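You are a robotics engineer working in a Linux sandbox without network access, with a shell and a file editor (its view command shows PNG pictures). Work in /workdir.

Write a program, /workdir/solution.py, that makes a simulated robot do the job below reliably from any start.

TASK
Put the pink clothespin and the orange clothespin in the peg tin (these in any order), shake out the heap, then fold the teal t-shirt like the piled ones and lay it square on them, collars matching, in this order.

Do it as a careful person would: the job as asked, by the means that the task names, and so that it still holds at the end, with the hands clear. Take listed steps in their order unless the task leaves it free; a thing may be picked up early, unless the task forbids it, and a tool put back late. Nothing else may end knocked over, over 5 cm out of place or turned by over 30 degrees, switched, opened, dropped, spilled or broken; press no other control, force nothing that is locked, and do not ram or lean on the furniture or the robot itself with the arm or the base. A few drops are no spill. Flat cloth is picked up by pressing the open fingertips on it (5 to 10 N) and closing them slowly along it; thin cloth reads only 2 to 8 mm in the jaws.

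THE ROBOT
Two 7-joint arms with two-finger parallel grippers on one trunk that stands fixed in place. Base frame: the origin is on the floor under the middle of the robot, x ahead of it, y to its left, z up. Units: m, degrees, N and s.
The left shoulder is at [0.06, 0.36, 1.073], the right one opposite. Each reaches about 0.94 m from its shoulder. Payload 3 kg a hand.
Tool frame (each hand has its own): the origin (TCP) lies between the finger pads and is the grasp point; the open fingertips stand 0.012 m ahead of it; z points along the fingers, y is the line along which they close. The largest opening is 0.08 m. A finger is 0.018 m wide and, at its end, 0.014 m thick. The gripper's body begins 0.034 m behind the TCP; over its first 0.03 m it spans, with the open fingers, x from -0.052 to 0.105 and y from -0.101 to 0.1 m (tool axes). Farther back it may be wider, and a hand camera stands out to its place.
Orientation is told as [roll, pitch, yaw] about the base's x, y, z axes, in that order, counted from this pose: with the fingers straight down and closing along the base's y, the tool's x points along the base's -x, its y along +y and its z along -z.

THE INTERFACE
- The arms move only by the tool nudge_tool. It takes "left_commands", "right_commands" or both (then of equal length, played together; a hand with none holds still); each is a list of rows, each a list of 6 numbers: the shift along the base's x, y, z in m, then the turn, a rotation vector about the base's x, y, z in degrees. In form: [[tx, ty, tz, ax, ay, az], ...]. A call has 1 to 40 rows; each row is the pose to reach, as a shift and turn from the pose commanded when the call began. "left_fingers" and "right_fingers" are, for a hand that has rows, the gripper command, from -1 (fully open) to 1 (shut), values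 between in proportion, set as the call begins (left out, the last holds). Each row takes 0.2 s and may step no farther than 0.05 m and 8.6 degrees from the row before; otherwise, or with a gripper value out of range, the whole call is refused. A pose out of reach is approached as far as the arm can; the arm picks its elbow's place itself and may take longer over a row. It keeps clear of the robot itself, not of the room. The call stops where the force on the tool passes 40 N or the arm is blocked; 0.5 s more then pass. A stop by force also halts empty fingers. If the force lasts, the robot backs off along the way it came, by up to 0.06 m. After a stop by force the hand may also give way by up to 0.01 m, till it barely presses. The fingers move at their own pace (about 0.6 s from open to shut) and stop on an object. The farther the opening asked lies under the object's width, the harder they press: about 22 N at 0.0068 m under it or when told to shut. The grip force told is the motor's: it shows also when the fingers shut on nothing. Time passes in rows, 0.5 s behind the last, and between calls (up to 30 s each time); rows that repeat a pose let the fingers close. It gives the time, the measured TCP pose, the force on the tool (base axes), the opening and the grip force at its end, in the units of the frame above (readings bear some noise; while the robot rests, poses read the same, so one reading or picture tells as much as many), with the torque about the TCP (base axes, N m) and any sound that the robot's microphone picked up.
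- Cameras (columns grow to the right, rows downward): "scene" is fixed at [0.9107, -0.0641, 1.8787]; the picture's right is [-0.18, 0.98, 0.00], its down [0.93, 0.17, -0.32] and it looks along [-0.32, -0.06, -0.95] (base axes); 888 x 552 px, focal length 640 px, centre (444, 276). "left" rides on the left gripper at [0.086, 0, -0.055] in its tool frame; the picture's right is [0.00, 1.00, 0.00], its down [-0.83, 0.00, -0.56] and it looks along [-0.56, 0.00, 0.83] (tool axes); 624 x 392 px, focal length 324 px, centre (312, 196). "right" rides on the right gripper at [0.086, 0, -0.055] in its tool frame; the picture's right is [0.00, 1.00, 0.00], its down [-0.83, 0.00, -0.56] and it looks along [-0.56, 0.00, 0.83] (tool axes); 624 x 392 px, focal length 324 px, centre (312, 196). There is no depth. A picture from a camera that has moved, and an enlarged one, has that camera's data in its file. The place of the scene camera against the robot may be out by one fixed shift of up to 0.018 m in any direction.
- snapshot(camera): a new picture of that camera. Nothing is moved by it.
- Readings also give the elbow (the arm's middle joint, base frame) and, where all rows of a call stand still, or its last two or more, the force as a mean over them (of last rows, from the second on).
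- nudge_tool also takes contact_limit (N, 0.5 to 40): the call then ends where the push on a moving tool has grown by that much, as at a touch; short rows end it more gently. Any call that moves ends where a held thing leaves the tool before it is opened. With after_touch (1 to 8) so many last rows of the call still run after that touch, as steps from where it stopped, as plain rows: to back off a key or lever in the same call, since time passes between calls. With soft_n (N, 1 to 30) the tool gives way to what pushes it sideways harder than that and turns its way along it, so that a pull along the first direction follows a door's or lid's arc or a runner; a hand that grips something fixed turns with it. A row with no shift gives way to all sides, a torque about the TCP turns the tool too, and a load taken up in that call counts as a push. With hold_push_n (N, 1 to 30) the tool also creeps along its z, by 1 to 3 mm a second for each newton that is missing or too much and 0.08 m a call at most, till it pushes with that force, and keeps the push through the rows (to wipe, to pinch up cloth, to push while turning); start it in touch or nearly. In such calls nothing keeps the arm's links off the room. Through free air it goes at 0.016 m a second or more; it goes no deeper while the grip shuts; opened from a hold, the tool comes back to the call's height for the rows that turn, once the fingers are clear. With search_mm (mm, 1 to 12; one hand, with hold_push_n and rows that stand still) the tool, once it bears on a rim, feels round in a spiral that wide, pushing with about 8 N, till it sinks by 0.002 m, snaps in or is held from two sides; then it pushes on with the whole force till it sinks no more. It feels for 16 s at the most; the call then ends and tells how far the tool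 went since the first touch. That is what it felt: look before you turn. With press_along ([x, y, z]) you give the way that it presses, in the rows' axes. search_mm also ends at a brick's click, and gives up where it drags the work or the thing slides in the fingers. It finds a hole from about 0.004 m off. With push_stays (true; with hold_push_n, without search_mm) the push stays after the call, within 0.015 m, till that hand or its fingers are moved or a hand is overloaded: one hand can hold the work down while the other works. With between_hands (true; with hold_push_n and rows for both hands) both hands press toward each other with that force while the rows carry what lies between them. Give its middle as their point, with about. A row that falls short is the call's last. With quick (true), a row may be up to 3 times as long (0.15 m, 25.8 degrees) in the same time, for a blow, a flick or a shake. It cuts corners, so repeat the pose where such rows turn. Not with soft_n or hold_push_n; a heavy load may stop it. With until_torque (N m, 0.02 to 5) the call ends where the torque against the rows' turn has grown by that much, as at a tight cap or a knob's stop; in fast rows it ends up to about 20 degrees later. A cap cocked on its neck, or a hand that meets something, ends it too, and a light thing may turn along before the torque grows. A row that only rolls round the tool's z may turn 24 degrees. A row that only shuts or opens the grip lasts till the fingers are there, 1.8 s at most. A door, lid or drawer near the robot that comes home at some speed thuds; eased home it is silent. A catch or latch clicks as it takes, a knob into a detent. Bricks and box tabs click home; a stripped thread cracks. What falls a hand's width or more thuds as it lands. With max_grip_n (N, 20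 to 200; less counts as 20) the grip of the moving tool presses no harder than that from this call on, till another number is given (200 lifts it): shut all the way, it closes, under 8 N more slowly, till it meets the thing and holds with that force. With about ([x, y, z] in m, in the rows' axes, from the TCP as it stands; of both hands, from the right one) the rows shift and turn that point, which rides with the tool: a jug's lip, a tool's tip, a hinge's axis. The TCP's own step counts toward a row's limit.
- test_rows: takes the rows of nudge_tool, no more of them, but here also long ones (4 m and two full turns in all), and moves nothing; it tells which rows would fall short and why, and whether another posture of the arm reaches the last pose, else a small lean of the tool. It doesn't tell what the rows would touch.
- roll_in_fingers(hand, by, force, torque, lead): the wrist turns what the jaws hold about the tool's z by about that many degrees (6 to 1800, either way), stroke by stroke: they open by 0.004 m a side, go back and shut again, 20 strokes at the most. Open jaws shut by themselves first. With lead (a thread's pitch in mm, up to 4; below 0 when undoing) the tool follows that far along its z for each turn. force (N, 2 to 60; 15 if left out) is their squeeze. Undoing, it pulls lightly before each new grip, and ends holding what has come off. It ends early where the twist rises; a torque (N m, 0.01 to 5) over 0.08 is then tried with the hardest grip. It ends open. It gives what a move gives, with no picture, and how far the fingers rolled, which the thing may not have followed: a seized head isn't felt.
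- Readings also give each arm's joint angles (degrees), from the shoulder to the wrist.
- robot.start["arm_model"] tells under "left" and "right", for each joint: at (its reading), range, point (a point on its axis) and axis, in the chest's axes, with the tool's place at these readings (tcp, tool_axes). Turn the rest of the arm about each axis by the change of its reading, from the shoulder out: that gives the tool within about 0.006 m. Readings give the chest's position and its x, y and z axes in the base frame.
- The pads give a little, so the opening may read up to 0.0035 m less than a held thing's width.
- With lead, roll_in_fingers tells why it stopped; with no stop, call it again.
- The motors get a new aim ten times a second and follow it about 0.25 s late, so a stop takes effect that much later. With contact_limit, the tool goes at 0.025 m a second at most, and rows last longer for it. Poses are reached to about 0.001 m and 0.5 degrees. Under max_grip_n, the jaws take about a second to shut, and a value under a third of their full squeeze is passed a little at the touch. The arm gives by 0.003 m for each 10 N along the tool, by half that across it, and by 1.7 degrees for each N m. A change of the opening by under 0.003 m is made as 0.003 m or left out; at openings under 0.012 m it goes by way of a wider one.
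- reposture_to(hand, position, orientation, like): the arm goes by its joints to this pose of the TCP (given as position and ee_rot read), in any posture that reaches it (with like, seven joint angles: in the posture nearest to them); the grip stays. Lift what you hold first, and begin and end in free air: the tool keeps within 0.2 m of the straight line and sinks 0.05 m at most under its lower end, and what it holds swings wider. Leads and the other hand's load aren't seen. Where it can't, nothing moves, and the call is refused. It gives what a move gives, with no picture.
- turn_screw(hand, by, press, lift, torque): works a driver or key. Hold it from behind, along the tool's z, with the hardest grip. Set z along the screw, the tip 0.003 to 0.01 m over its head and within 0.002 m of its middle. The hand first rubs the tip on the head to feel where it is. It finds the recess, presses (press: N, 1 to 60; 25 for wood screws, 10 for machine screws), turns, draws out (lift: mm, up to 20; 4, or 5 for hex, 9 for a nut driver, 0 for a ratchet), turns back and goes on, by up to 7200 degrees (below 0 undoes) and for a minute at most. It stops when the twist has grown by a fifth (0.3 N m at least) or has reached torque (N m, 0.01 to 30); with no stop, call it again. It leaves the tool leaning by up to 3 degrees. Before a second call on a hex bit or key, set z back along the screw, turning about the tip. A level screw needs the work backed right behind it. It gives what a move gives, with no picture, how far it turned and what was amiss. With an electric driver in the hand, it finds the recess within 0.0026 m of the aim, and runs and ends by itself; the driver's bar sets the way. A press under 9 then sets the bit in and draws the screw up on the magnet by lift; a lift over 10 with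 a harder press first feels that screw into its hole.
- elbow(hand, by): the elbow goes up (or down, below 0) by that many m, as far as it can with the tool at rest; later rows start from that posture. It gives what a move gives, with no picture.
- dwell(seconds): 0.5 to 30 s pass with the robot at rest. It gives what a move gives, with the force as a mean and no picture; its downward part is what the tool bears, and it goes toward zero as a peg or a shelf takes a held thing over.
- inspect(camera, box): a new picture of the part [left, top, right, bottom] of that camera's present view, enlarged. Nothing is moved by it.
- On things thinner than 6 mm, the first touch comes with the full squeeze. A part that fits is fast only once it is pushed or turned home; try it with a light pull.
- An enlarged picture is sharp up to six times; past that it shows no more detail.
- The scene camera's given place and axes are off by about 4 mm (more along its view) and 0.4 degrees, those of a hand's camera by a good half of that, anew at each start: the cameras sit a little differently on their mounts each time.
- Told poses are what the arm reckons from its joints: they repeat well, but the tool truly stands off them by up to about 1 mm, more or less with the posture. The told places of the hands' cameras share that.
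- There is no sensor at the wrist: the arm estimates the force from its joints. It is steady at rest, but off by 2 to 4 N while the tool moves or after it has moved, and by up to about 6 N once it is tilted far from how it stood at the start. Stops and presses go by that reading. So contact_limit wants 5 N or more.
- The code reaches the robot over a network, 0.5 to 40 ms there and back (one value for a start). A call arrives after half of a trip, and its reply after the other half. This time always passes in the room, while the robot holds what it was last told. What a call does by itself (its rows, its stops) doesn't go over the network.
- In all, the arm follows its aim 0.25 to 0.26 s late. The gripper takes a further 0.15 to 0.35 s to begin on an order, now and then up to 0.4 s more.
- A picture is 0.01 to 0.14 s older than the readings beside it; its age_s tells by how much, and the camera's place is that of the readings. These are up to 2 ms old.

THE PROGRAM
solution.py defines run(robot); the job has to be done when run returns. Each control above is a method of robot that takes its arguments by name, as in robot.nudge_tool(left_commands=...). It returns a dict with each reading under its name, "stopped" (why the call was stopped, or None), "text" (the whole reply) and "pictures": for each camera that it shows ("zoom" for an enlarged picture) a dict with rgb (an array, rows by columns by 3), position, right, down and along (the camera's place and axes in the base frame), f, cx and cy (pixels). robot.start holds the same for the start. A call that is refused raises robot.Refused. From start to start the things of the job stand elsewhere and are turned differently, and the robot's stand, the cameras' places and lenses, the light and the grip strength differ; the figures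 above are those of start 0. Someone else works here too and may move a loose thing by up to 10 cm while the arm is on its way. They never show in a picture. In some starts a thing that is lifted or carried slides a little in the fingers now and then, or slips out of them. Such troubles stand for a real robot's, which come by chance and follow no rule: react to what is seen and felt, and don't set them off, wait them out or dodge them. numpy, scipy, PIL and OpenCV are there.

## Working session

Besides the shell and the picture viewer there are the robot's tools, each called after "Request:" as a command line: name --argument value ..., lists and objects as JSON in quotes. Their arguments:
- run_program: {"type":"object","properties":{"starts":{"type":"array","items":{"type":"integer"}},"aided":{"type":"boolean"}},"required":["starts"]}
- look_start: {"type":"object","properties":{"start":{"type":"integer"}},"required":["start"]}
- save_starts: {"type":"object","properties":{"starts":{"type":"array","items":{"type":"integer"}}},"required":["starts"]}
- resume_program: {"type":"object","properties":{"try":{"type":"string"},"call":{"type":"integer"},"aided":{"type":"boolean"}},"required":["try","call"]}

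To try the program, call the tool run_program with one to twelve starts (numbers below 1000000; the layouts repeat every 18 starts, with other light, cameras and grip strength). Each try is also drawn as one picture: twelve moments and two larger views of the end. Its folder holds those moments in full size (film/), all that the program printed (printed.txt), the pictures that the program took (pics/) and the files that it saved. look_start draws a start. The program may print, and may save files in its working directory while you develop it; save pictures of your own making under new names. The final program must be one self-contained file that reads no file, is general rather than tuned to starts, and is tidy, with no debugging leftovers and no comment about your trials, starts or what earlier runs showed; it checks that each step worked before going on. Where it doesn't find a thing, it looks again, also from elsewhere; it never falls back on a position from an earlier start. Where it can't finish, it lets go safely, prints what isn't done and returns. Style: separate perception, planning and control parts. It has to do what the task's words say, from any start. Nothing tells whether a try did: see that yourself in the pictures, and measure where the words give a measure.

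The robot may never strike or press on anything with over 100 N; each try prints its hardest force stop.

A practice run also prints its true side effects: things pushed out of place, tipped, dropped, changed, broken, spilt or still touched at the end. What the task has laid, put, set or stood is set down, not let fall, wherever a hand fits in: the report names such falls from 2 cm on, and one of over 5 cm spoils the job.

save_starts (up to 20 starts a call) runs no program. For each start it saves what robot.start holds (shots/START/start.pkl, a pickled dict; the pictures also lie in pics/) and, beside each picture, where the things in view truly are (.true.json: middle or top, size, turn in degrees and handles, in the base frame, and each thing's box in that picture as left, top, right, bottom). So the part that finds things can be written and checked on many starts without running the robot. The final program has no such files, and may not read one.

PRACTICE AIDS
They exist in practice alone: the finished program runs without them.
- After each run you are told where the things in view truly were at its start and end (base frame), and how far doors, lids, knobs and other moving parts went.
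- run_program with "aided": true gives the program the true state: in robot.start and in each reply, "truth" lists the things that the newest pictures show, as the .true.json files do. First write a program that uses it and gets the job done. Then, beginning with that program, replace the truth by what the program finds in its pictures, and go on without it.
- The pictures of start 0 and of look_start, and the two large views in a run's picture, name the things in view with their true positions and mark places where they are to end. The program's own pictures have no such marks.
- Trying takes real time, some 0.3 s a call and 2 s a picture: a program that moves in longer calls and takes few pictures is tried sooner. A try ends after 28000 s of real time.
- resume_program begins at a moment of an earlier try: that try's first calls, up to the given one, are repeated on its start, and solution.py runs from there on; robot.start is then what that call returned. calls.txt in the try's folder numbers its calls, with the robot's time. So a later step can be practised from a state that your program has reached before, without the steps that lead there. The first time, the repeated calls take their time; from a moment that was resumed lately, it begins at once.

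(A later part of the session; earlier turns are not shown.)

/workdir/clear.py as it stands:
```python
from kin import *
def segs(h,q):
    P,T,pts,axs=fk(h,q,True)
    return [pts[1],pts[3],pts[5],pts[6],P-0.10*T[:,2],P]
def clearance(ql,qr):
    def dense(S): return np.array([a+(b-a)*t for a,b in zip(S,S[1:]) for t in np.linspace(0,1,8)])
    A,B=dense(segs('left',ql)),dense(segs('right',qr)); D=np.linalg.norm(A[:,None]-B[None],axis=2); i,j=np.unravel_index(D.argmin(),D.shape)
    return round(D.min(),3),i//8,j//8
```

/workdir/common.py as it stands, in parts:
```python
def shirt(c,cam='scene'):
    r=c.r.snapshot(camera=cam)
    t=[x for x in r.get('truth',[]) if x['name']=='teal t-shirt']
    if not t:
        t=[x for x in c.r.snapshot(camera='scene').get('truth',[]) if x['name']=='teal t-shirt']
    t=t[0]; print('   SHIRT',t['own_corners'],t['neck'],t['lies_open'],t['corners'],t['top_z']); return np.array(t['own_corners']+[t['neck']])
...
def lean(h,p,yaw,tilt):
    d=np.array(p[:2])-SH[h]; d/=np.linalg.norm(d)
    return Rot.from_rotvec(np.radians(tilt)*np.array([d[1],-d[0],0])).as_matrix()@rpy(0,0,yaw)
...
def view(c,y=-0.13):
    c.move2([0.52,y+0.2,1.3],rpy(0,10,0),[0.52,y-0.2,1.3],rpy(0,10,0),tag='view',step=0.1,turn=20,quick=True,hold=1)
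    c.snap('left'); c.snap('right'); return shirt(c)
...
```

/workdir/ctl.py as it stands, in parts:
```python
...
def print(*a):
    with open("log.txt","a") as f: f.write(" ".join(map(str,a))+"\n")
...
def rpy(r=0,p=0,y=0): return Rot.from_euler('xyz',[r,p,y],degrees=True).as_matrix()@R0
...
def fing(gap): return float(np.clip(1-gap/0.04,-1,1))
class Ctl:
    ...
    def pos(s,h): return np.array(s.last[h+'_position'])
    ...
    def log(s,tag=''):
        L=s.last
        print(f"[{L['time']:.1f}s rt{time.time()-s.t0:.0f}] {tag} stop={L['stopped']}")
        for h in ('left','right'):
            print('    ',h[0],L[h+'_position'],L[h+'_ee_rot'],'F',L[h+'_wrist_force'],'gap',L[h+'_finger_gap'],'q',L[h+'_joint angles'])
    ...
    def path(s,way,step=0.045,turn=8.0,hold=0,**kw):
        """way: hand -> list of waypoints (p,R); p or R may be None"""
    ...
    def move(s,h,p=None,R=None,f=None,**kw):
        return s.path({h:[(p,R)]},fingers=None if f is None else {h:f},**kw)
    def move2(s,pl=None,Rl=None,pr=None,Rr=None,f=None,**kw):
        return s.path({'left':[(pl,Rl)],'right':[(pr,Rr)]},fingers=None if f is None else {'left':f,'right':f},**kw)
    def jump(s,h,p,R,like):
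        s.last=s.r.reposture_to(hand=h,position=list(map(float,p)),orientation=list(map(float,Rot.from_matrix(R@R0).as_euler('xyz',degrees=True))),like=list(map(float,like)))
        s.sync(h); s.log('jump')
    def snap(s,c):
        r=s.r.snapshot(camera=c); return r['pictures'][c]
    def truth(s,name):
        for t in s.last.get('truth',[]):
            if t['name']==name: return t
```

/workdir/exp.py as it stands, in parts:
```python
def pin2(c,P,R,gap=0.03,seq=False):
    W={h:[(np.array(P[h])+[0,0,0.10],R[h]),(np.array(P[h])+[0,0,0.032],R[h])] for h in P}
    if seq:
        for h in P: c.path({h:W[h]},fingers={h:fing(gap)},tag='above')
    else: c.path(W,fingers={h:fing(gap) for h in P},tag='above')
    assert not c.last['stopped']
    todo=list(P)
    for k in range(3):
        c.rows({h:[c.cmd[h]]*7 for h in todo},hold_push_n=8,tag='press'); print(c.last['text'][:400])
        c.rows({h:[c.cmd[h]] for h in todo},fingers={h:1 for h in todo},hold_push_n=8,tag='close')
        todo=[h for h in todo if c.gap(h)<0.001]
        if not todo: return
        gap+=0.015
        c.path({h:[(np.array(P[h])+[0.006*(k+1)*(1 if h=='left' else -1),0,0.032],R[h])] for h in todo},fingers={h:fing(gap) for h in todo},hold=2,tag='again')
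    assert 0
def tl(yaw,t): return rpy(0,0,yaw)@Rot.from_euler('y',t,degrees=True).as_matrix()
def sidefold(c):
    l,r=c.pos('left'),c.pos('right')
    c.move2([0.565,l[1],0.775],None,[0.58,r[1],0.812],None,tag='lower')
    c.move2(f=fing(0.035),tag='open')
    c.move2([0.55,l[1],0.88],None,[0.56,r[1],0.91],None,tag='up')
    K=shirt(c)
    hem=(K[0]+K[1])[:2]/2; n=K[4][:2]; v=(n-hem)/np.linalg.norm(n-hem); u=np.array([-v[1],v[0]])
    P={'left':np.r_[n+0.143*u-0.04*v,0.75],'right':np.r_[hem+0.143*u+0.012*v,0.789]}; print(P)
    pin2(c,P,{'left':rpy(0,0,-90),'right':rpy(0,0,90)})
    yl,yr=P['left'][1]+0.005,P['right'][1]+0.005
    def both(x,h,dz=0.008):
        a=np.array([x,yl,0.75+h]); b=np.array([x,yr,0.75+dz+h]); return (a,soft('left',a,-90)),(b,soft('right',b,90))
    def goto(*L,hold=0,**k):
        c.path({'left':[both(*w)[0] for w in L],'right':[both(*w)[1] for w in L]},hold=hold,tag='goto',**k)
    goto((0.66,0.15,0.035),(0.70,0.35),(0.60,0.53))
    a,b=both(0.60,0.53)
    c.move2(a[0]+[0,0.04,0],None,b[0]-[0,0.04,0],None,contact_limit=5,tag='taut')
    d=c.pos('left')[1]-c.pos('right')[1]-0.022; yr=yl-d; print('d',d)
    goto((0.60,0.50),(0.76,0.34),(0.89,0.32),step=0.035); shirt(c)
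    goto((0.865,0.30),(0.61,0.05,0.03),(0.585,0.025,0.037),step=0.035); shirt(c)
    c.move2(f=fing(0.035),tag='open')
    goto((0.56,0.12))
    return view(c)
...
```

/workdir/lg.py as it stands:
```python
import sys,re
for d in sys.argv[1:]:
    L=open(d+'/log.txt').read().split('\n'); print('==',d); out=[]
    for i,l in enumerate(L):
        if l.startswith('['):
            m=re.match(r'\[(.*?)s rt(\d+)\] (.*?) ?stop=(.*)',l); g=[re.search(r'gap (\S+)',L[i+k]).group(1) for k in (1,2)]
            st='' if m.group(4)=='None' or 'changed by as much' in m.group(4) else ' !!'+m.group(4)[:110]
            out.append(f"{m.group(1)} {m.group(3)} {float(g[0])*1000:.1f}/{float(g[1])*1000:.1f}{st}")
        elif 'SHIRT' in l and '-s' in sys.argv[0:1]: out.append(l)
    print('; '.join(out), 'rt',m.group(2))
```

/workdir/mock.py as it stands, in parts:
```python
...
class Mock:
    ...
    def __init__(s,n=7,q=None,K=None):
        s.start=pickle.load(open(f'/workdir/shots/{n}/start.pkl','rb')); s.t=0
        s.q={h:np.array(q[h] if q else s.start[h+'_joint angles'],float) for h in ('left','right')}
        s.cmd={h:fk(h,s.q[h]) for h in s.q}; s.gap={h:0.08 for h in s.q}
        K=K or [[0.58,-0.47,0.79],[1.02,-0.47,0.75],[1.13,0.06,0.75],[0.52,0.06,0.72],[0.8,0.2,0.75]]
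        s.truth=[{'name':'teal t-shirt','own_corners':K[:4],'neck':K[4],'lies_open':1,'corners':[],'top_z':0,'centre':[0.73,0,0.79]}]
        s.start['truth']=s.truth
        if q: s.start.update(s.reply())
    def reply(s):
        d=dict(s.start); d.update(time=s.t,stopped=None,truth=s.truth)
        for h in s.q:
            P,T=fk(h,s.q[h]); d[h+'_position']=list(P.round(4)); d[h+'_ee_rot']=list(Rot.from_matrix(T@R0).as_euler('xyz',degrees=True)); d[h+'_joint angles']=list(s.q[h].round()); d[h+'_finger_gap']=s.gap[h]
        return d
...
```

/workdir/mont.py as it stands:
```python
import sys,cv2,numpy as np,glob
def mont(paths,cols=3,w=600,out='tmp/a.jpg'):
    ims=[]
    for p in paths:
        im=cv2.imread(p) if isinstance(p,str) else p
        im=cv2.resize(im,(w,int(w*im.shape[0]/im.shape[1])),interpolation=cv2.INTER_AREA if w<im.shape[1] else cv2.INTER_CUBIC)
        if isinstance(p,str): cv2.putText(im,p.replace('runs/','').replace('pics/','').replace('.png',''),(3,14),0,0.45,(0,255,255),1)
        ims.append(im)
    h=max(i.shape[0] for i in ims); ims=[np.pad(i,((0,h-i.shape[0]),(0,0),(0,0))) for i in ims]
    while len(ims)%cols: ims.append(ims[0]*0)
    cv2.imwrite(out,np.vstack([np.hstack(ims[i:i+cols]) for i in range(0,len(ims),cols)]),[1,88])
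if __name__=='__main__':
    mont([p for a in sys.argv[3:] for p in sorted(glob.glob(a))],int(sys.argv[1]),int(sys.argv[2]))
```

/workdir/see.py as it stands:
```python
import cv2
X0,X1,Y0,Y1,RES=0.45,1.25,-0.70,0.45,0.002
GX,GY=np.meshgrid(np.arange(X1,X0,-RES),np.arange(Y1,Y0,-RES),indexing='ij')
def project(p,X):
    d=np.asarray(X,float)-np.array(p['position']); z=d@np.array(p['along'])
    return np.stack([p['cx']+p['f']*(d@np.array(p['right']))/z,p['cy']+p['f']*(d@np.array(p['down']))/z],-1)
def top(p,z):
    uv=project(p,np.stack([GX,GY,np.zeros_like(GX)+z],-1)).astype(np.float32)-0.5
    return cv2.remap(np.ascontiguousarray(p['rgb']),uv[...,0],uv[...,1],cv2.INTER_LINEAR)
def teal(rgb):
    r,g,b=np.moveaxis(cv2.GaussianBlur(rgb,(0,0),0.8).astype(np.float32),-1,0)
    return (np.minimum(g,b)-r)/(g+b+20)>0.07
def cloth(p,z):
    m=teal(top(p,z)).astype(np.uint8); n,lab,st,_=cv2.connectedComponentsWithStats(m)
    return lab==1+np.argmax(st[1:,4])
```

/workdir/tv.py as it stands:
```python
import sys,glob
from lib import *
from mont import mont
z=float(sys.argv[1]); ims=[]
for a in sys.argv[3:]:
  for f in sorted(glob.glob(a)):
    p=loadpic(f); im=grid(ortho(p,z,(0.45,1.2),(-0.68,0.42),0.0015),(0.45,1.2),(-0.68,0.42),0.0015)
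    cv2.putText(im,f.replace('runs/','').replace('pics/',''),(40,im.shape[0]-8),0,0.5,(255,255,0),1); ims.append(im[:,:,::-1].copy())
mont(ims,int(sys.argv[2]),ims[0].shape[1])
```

```bash
cd /workdir; python3 lg.py runs/013_start7; grep -E 'SHIRT|^d |cross' runs/013_start7/log.txt | cut -c1-150 | tail -9; grep -A4 'press' runs/013_start7/log.txt | cut -c1-200 | tail -12; ls runs/013_start7/pics/*.png | xargs -n1 basename | tr '\n' ' '; python3 tv.py 0.795 2 'runs/013_start7/pics/*right.png'; cp tmp/a.jpg tmp/b.jpg; python3 mont.py 3 640 'runs/013_start7/pics/0[89]*scene.png'
```

```text
== runs/013_start7
71.2 lower 3.0/2.7; 72.3 open 35.0/34.8; 74.2 up 35.0/34.8; 75.7 above 30.0/29.7; 77.7 press 30.0/29.5; 83.2 close 4.0/2.7; 86.5 goto 4.0/2.5; 88.6 taut 4.0/2.5; 92.5 goto 3.7/2.5; 96.6 goto 3.7/2.5; 98.8 open 34.8/35.5; 99.9 goto 34.8/35.5; 102.1 view 34.8/35.5; 106.5 jump 34.8/35.5; 109.8 jump 34.8/35.5; 111.4 above 34.8/35.5; 112.8 above 34.8/35.5; 114.8 press 34.8/35.5; 116.6 close 0.0/2.0; 117.3 again 39.0/2.0 !!stopped in row 1 (left hand): the arm was blocked (arm near the other arm); the commanded pose is now the meas; 119.2 press 49.5/2.0; 124.8 close 2.7/2.0; 127.5 lift 2.5/2.0; 131.3 rotate 2.7/2.2; 133.6 swing 2.5/2.2; 135.8 drag 2.5/2.0; 136.9 open 34.5/35.0; 138.2 up 34.5/35.0; 140.3 view 34.5/35.0 rt 840
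   SHIRT [[0.672, -0.486, 0.791], [0.7, -0.417, 0.791], [0.698, 0.049, 0.751], [0.766, 0.044, 0.756]] [0.714, 0.191, 0.752] 0.55 [[0.861, 0.17, 0.759]
cross -0.16899999999999998 0.5799999999999994 0.8719999999999997
   SHIRT [[0.674, -0.47, 0.791], [0.704, -0.41, 0.791], [0.697, 0.04, 0.751], [0.765, 0.034, 0.756]] [0.71, 0.179, 0.753] 0.52 [[0.858, 0.162, 0.761],
   SHIRT [[0.604, -0.114, 0.844], [0.825, -0.248, 0.867], [0.835, -0.198, 0.888], [0.548, -0.124, 0.877]] [0.764, -0.101, 0.794] 0.16 [[0.555, -0.046,
   SHIRT [[0.428, -0.123, 0.86], [0.33, -0.367, 0.877], [0.37, -0.355, 0.892], [0.386, -0.073, 0.891]] [0.456, -0.261, 0.805] 0.16 [[0.386, -0.036, 0.
   SHIRT [[0.841, -0.172, 0.76], [0.76, -0.438, 0.79], [0.806, -0.432, 0.792], [0.822, -0.14, 0.751]] [0.92, -0.351, 0.8] 0.22 [[0.822, -0.107, 0.76],
   SHIRT [[0.823, -0.164, 0.759], [0.759, -0.438, 0.791], [0.803, -0.435, 0.795], [0.797, -0.133, 0.751]] [0.916, -0.352, 0.798] 0.34 [[0.853, -0.139,
   SHIRT [[0.823, -0.165, 0.759], [0.759, -0.438, 0.791], [0.804, -0.434, 0.794], [0.797, -0.133, 0.751]] [0.917, -0.352, 0.798] 0.34 [[0.856, -0.139,
   SHIRT [[0.823, -0.165, 0.759], [0.759, -0.438, 0.791], [0.804, -0.434, 0.794], [0.797, -0.133, 0.751]] [0.917, -0.352, 0.798] 0.34 [[0.856, -0.139,
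--
[114.8s rt340] press stop=None
     l [0.6032, -0.1707, 0.7672] [-0.2, -17.9, -14.8] F [-1.9, -0.2, 6.1] gap 0.0348 q [38.6, 56.6, 7.4, 82.1, -30.4, 28.6, 52.1]
     r [0.8597, -0.1686, 0.767] [-0.2, 15.3, 174.9] F [-1.8, -0.8, 7.6] gap 0.0355 q [0.5, 73.8, 25.1, 53.2, -38.9, 45.0, -144.3]
time: 114.8
left_position: [0.6032, -0.1707, 0.7672]
--
[119.2s rt405] press stop=None
     l [0.6057, -0.1722, 0.767] [-0.1, -18.1, -15.0] F [-1.0, -1.5, 8.2] gap 0.0495 q [38.7, 57.0, 7.2, 81.4, -30.4, 28.7, 52.0]
     r [0.8606, -0.1689, 0.7679] [-0.3, 15.1, 174.9] F [0.1, -0.6, 0.9] gap 0.002 q [0.5, 73.9, 25.2, 52.8, -38.6, 45.3, -144.7]
time: 119.2
left_position: [0.6057, -0.1722, 0.767]
049_scene.png 053_scene.png 062_scene.png 064_scene.png 069_left.png 070_right.png 071_scene.png 072_left.png 085_scene.png 087_scene.png 089_scene.png 091_scene.png 093_scene.png 096_scene.png 098_left.png 099_right.png 100_scene.png 
```

View /workdir/tmp/b.jpg

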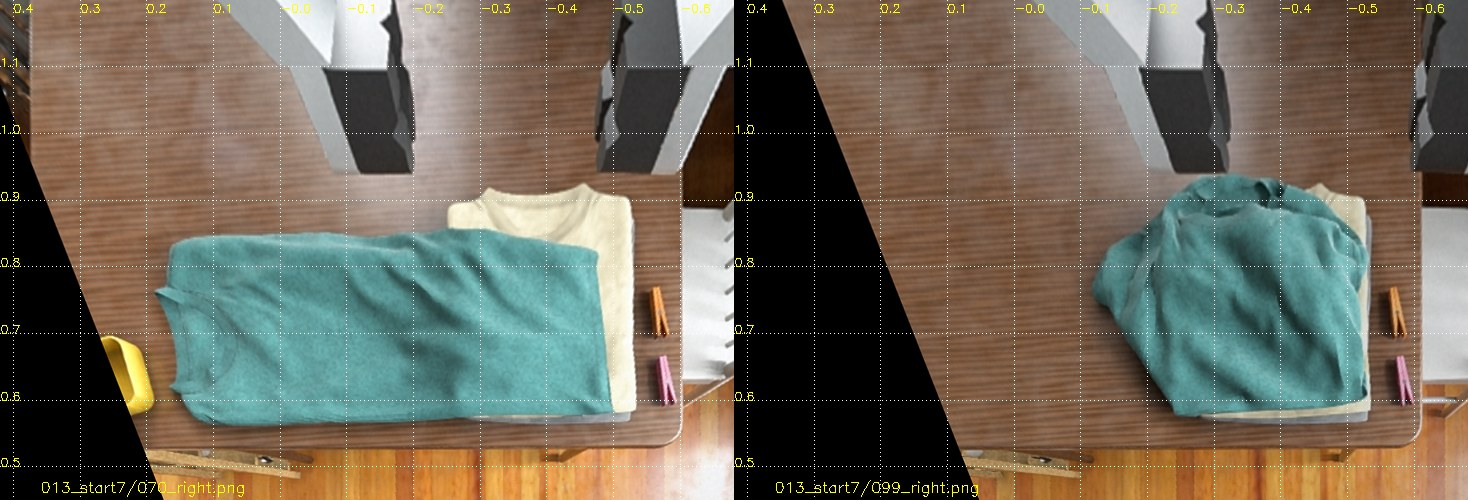

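View /workdir/tmp/a.jpg

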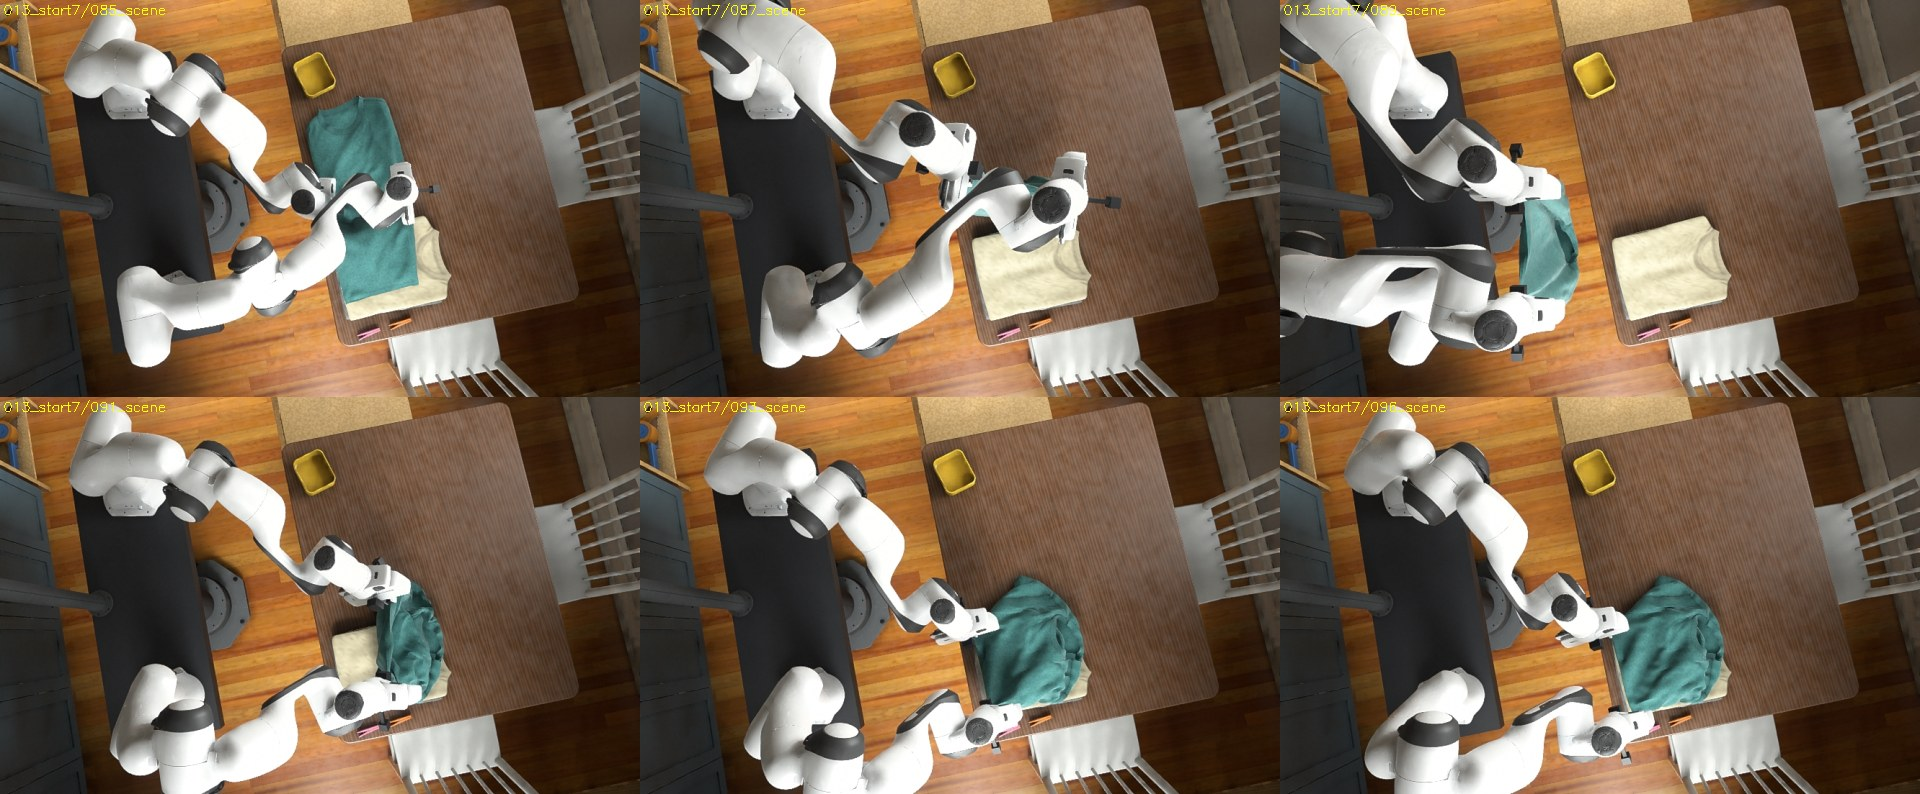

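Request:
run_program --starts '[7]' --aided true

```text
start 7: the program ran to its end; ended at 8 s after 6 calls; force stops 0; side effects: none; picture: runs/014_start7/film.png
truly, at the start (base frame, m): pink clothespin middle [0.642, -0.59, 0.758], turned -80.0 degrees; peg tin inside top [0.639, 0.294, 0.754], turned -74.0 degrees; orange clothespin middle [0.75, -0.579, 0.758], turned -81.0 degrees; teal t-shirt middle [0.724, 0.005, 0.791], its own corners (two of the hem, then the upper outer ends) [[0.629, -0.008, 0.759], [0.732, 0.027, 0.751], [0.638, -0.102, 0.758], [0.649, 0.069, 0.751]], the middle of its top edge [0.83, -0.029, 0.754], 12% lying open; folded beige t-shirt middle [0.762, -0.393, 0.779], turned -88.0 degrees; folded grey t-shirt middle [0.769, -0.4, 0.759], turned -91.0 degrees
truly, at the end (base frame, m): pink clothespin middle [0.642, -0.59, 0.758], turned -80.0 degrees; peg tin inside top [0.639, 0.294, 0.754], turned -74.0 degrees; orange clothespin middle [0.75, -0.579, 0.758], turned -81.0 degrees; teal t-shirt middle [0.724, 0.005, 0.791], its own corners (two of the hem, then the upper outer ends) [[0.629, -0.008, 0.759], [0.732, 0.027, 0.751], [0.638, -0.102, 0.758], [0.649, 0.069, 0.751]], the middle of its top edge [0.83, -0.029, 0.754], 12% lying open; folded beige t-shirt middle [0.783, -0.392, 0.779], turned -86.0 degrees; folded grey t-shirt middle [0.789, -0.396, 0.759], turned -89.0 degrees
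```

```bash
cd /workdir; cat runs/014_start7/log.txt | cut -c1-200 | tail -22
```

```text
   PILE [('folded beige t-shirt', [0.762, -0.393, 0.779], -88.0), ('folded grey t-shirt', [0.769, -0.4, 0.759], -91.0)]
[2.0s rt4]  stop=None
     l [0.4996, 0.3011, 1.2011] [-0.2, 0.0, -0.1] F [-1.0, -0.2, 0.6] gap 0.08 q [22.1, -21.7, -12.1, 121.7, -4.3, 79.6, 11.5]
     r [0.5458, -0.3737, 1.0574] [0.1, 0.0, 0.0] F [0.1, -0.4, 0.0] gap 0.08 q [-1.9, -9.6, 0.3, 131.6, 0.1, 58.0, -1.7]
[4.0s rt8]  stop=None
     l [0.4995, 0.3006, 1.2007] [0.0, -0.1, 0.0] F [-1.4, 0.9, 2.2] gap 0.08 q [22.1, -21.6, -12.0, 121.7, -4.5, 79.5, 11.7]
     r [0.5518, -0.3896, 0.7685] [0.0, 0.2, 0.0] F [0.3, 0.5, -0.2] gap 0.08 q [-2.8, 26.5, -0.5, 136.6, 0.8, 17.1, -4.0]
[5.8s rt13] push stop=None
     l [0.5001, 0.3002, 1.2003] [0.0, 0.0, 0.0] F [-1.4, -0.4, 2.5] gap 0.08 q [22.1, -21.6, -12.0, 121.7, -4.5, 79.5, 11.7]
     r [0.5848, -0.3899, 0.7685] [0.0, 0.1, -0.1] F [-1.9, -0.7, -0.8] gap 0.08 q [-2.6, 29.5, -0.5, 130.2, 0.8, 20.4, -3.7]
08
right_gripper_force: 0.0
right_joint angles: [-2.6, 29.5, -0.5, 130.2, 0.8, 20.4, -3.7]
right_elbow: [0.2871, -0.371, 1.3068]
right joints allow a turn about the tool's z of: [160.0, -250.0]
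chest position: [-0.0001, -0.0001, 1.0729]
chest axes: [[1.0, 0.0, 0.0], [0.0, 1.0, 0.0], [0.0, 0.0, 1.0]]
[7.9s rt16]  stop=None
     l [0.5001, 0.3003, 1.2004] [0.0, 0.0, 0.0] F [-0.4, -0.6, 0.7] gap 0.08 q [22.1, -21.6, -12.0, 121.7, -4.5, 79.5, 11.7]
     r [0.531, -0.3901, 0.8999] [0.0, 0.0, 0.0] F [0.4, -0.2, -0.4] gap 0.08 q [-2.7, 4.0, -1.0, 142.7, 0.2, 33.4, -3.8]
   PILE [('folded beige t-shirt', [0.783, -0.392, 0.779], -86.0), ('folded grey t-shirt', [0.789, -0.396, 0.759], -89.0)]
```

```bash
cd /workdir; python3 - <<'EOF'
s=open('/workdir/exp_swing.py').read()
s=s[:s.index("def sidefold")].replace("; print(c.last['text'][:400])","")+'''
def pair(l,phi,d,a,b,yl=-90,yr=90):
    l=np.array(l,float); r=l+d*np.array([np.sin(np.radians(phi)),-np.cos(np.radians(phi)),0])
    return (l,lean('left',l,phi+yl,a)),(r,lean('right',r,phi+yr,b))
def run(robot):
    c=Ctl(robot)
    l,r=c.pos('left'),c.pos('right')
    c.move2([0.525,l[1]+0.005,0.775],None,[0.51,r[1]+0.012,0.80],None,tag='lower')
    c.move2(f=fing(0.035),tag='open')
    c.move2([0.48,l[1],0.88],None,[0.47,r[1],0.91],None,tag='up')
    K=shirt(c)
    n=K[4][:2]; hem=K[1][:2]-[0.22,0.012]; v=(n-hem)/np.linalg.norm(n-hem); u=np.array([-v[1],v[0]]); m=n-0.346*v
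    P={'left':np.r_[m+0.143*u,0.75],'right':np.r_[m-0.14*u,0.75]}; print(P); R={'left':tl(-15,-18),'right':tl(175,15)}
    c.jump('left',[0.5,0.1,0.95],R['left'],[35,20,0,115,-15,35,45])
    c.jump('right',P['right']+[0,0,0.13],R['right'],[-3,55,30,65,-35,45,-150])
    c.move('left',P['left']+[-0.03,0.1,0.1])
    pin2(c,P,R,0.04,True); shirt(c)
    d=P['right'][0]-P['left'][0]
    def play(L,tag,**k):
        w=[pair(l,phi,d,a,b,**Y) for l,phi,a,b in L]; W={'left':[a[0] for a in w],'right':[a[1] for a in w]}
        c.path(W,tag=tag,**k); return shirt(c)
    l=P['left']; Y={}
    play([([l[0]-0.01,l[1]+0.04,0.9],80,20,20),([l[0],l[1]+0.12,1.19],55,25,25)],'lift')
    play([([0.72,-0.02,1.19],15,40,30),([0.86,-0.03,1.16],0,60,45)],'rotate',hold=3)
    K=play([([0.85,-0.03,1.12],0,60,45),([0.62,-0.03,0.9],0,30,15),([0.47,-0.03,0.79],0,20,10)],'lay',step=0.04)
    c.move('right',f=fing(0.05),tag='open')
    c.move('right',c.pos('right')+[-0.03,-0.03,0.12])
    c.jump('right',[0.76,-0.08,1.05],rpy(0,0,90),[-3,35,30,85,-35,65,-60]); c.snap('right'); K=shirt(c)
    p=np.array([K[4][0]-0.03,K[4][1]+0.143,0.75]); print('shoulder',p)
    c.move('right',p+[0,0,0.14],lean('right',p,90,0)); c.snap('right')
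    pin2(c,{'right':p},{'right':rpy(0,0,90)},0.06); c.snap('right'); shirt(c)
    d=np.linalg.norm((c.pos('right')-c.pos('left'))[:2]); print('d',d)
    Y=dict(yl=-180,yr=0)
    play([([0.48,0.0,0.92],80,20,15),([0.56,0.07,1.27],50,20,20)],'lift')
    Y=dict(yl=-90,yr=90)
    play([([0.70,0.14,1.28],15,35,35),([0.85,0.15,1.27],0,50,50)],'rotate',hold=2); c.snap('left'); c.snap('right')
    X=0.87; g=lambda s,h,t:([X-s,0.15,0.75+h],0,t,t)
    play([g(0.015,0.5,50),g(0.175,0.34,30),g(0.305,0.32,15)],'out',step=0.035)
    play([g(0.28,0.30,15),g(0.025,0.05,25),g(0,0.028,25)],'back',step=0.035)
    c.move2(f=fing(0.035),tag='open')
    play([g(0,0.14,30)],'up')
    view(c,0)
'''
s=s.replace("Y=dict(yl=-180,yr=0)","Y=dict(yl=-150,yr=20)")
open('/workdir/exp.py','w').write(s)
s=open('/workdir/mock.py').read()
s=s.replace("[[0.58,-0.47,0.79],[1.02,-0.47,0.75],[1.13,0.06,0.75],[0.52,0.06,0.72],[0.8,0.2,0.75]]","[[0.51,-0.47,0.79],[0.94,-0.45,0.75],[1.13,0.06,0.75],[0.52,0.06,0.72],[0.70,0.18,0.75]]")
s=s.replace("        d=dict(s.start);","        if s.t>20: s.truth[0]['neck']=[0.82,-0.17,0.75]\n        d=dict(s.start);")
open('/workdir/mock.py','w').write(s)
EOF
cat ctl.py common.py see.py exp.py > solution.py;  python3 mock.py 7 '[[56.7, 32.1, -23.7, 129.4, 59.0, 10.4, -109.5],[-18.6, 19.2, 4.3, 143.6, -12.2, 2.4, -92.9]]'; python3 - <<'EOF'
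import re,sys
sys.path.insert(0,'/workdir')
from clear import *
L=open('/workdir/tmp/log.txt').read().replace('np.float64','').split('\n')
for i,l in enumerate(L):
    if l.startswith('['):
        q=[eval(L[i+k].split(' q ')[1]) for k in (1,2)]; print(l[:22],clearance(*q)[0],np.int_(q[0]).tolist(),np.int_(q[1]).tolist())
EOF
```

```text
call 13 right short 0.000 dq 40 [ 0.44  -0.343  0.91 ] [ -26.  -16.   34.  165.   26.   20. -106.]
call 18 right short 0.036 dq 24 [ 0.805 -0.135  1.27 ] [ -3.  57.  85.  28. -73.  96. -42.]
time 46.800000000000004
[0.9s rt0] lower stop= 0.559 [52, 32, -16, 133, 68, 5, -118] [-13, 19, -2, 152, -14, -6, -91]
[1.6s rt0] open stop=N 0.559 [52, 32, -16, 133, 68, 5, -118] [-13, 19, -2, 152, -14, -6, -91]
[2.7s rt0] up stop=Non 0.568 [86, 11, -50, 149, 33, 10, -84] [-34, -7, 22, 161, 15, 12, -116]
[4.7s rt0] jump stop=N 0.546 [30, -1, 0, 146, -15, 18, 29] [-34, -7, 22, 161, 15, 12, -116]
[6.7s rt0] jump stop=N 0.38 [30, -1, 0, 146, -15, 18, 29] [-1, 59, 26, 64, -35, 50, -144]
[8.2s rt0]  stop=None 0.257 [41, 30, 0, 117, -26, 19, 50] [-1, 59, 26, 64, -35, 50, -144]
[9.7s rt0] above stop= 0.233 [45, 50, 1, 91, -24, 25, 52] [-1, 59, 26, 64, -35, 50, -144]
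[10.8s rt0] above stop 0.17 [45, 50, 1, 91, -24, 25, 52] [1, 69, 23, 59, -37, 44, -143]
[12.7s rt0] press stop 0.17 [45, 50, 1, 91, -24, 25, 52] [1, 69, 23, 59, -37, 44, -143]
[13.4s rt0] close stop 0.17 [45, 50, 1, 91, -24, 25, 52] [1, 69, 23, 59, -37, 44, -143]
[15.9s rt0] lift stop= 0.258 [18, 3, 22, 106, -1, 46, 5] [-16, 25, 35, 79, -19, 55, -124]
[19.0s rt0] rotate sto 0.289 [15, 45, 15, 65, -26, 11, -48] [-15, 27, 21, 88, -20, 22, -74]
[22.5s rt0] lay stop=N 0.27 [39, 31, 0, 132, -31, -4, -21] [0, 17, -1, 155, -38, -3, -54]
[23.2s rt0] open stop= 0.27 [39, 31, 0, 132, -31, -4, -21] [0, 17, -1, 155, -38, -3, -54]
[24.3s rt0]  stop=None 0.327 [39, 31, 0, 132, -31, -4, -21] [-26, -16, 34, 165, 26, 20, -106]
[26.3s rt0] jump stop= 0.363 [39, 31, 0, 132, -31, -4, -21] [3, 46, 33, 59, -24, 81, -59]
[27.6s rt0]  stop=None 0.282 [39, 31, 0, 132, -31, -4, -21] [14, 69, 29, 39, -28, 76, -58]
[28.7s rt0] above stop 0.205 [39, 31, 0, 132, -31, -4, -21] [18, 84, 24, 26, -25, 72, -61]
[30.6s rt0] press stop 0.205 [39, 31, 0, 132, -31, -4, -21] [18, 84, 24, 26, -25, 72, -61]
[31.3s rt0] close stop 0.205 [39, 31, 0, 132, -31, -4, -21] [18, 84, 24, 26, -25, 72, -61]
[34.4s rt0] lift stop= 0.318 [10, -9, 18, 106, 4, 63, -72] [-3, 57, 85, 28, -73, 96, -42]
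[37.1s rt0] rotate sto 0.317 [4, 26, 14, 75, -10, 30, -70] [-34, 60, 92, 71, -86, 57, -45]
[40.0s rt0] out stop=N 0.324 [3, -7, 19, 131, 4, 41, -70] [-68, 60, 106, 127, -67, 73, -26]
[43.1s rt0] back stop= 0.331 [8, 69, 9, 62, -16, 25, -67] [-21, 90, 67, 59, -91, 48, -47]
[43.8s rt1] open stop= 0.331 [8, 69, 9, 62, -16, 25, -67] [-21, 90, 67, 59, -91, 48, -47]
[44.9s rt1] up stop=No 0.317 [7, 54, 10, 74, -16, 23, -66] [-27, 80, 71, 70, -90, 50, -43]
[46.8s rt1] view stop= 0.407 [18, -4, -1, 87, 3, 106, 18] [-61, 37, 111, 85, -28, 113, 46]
```

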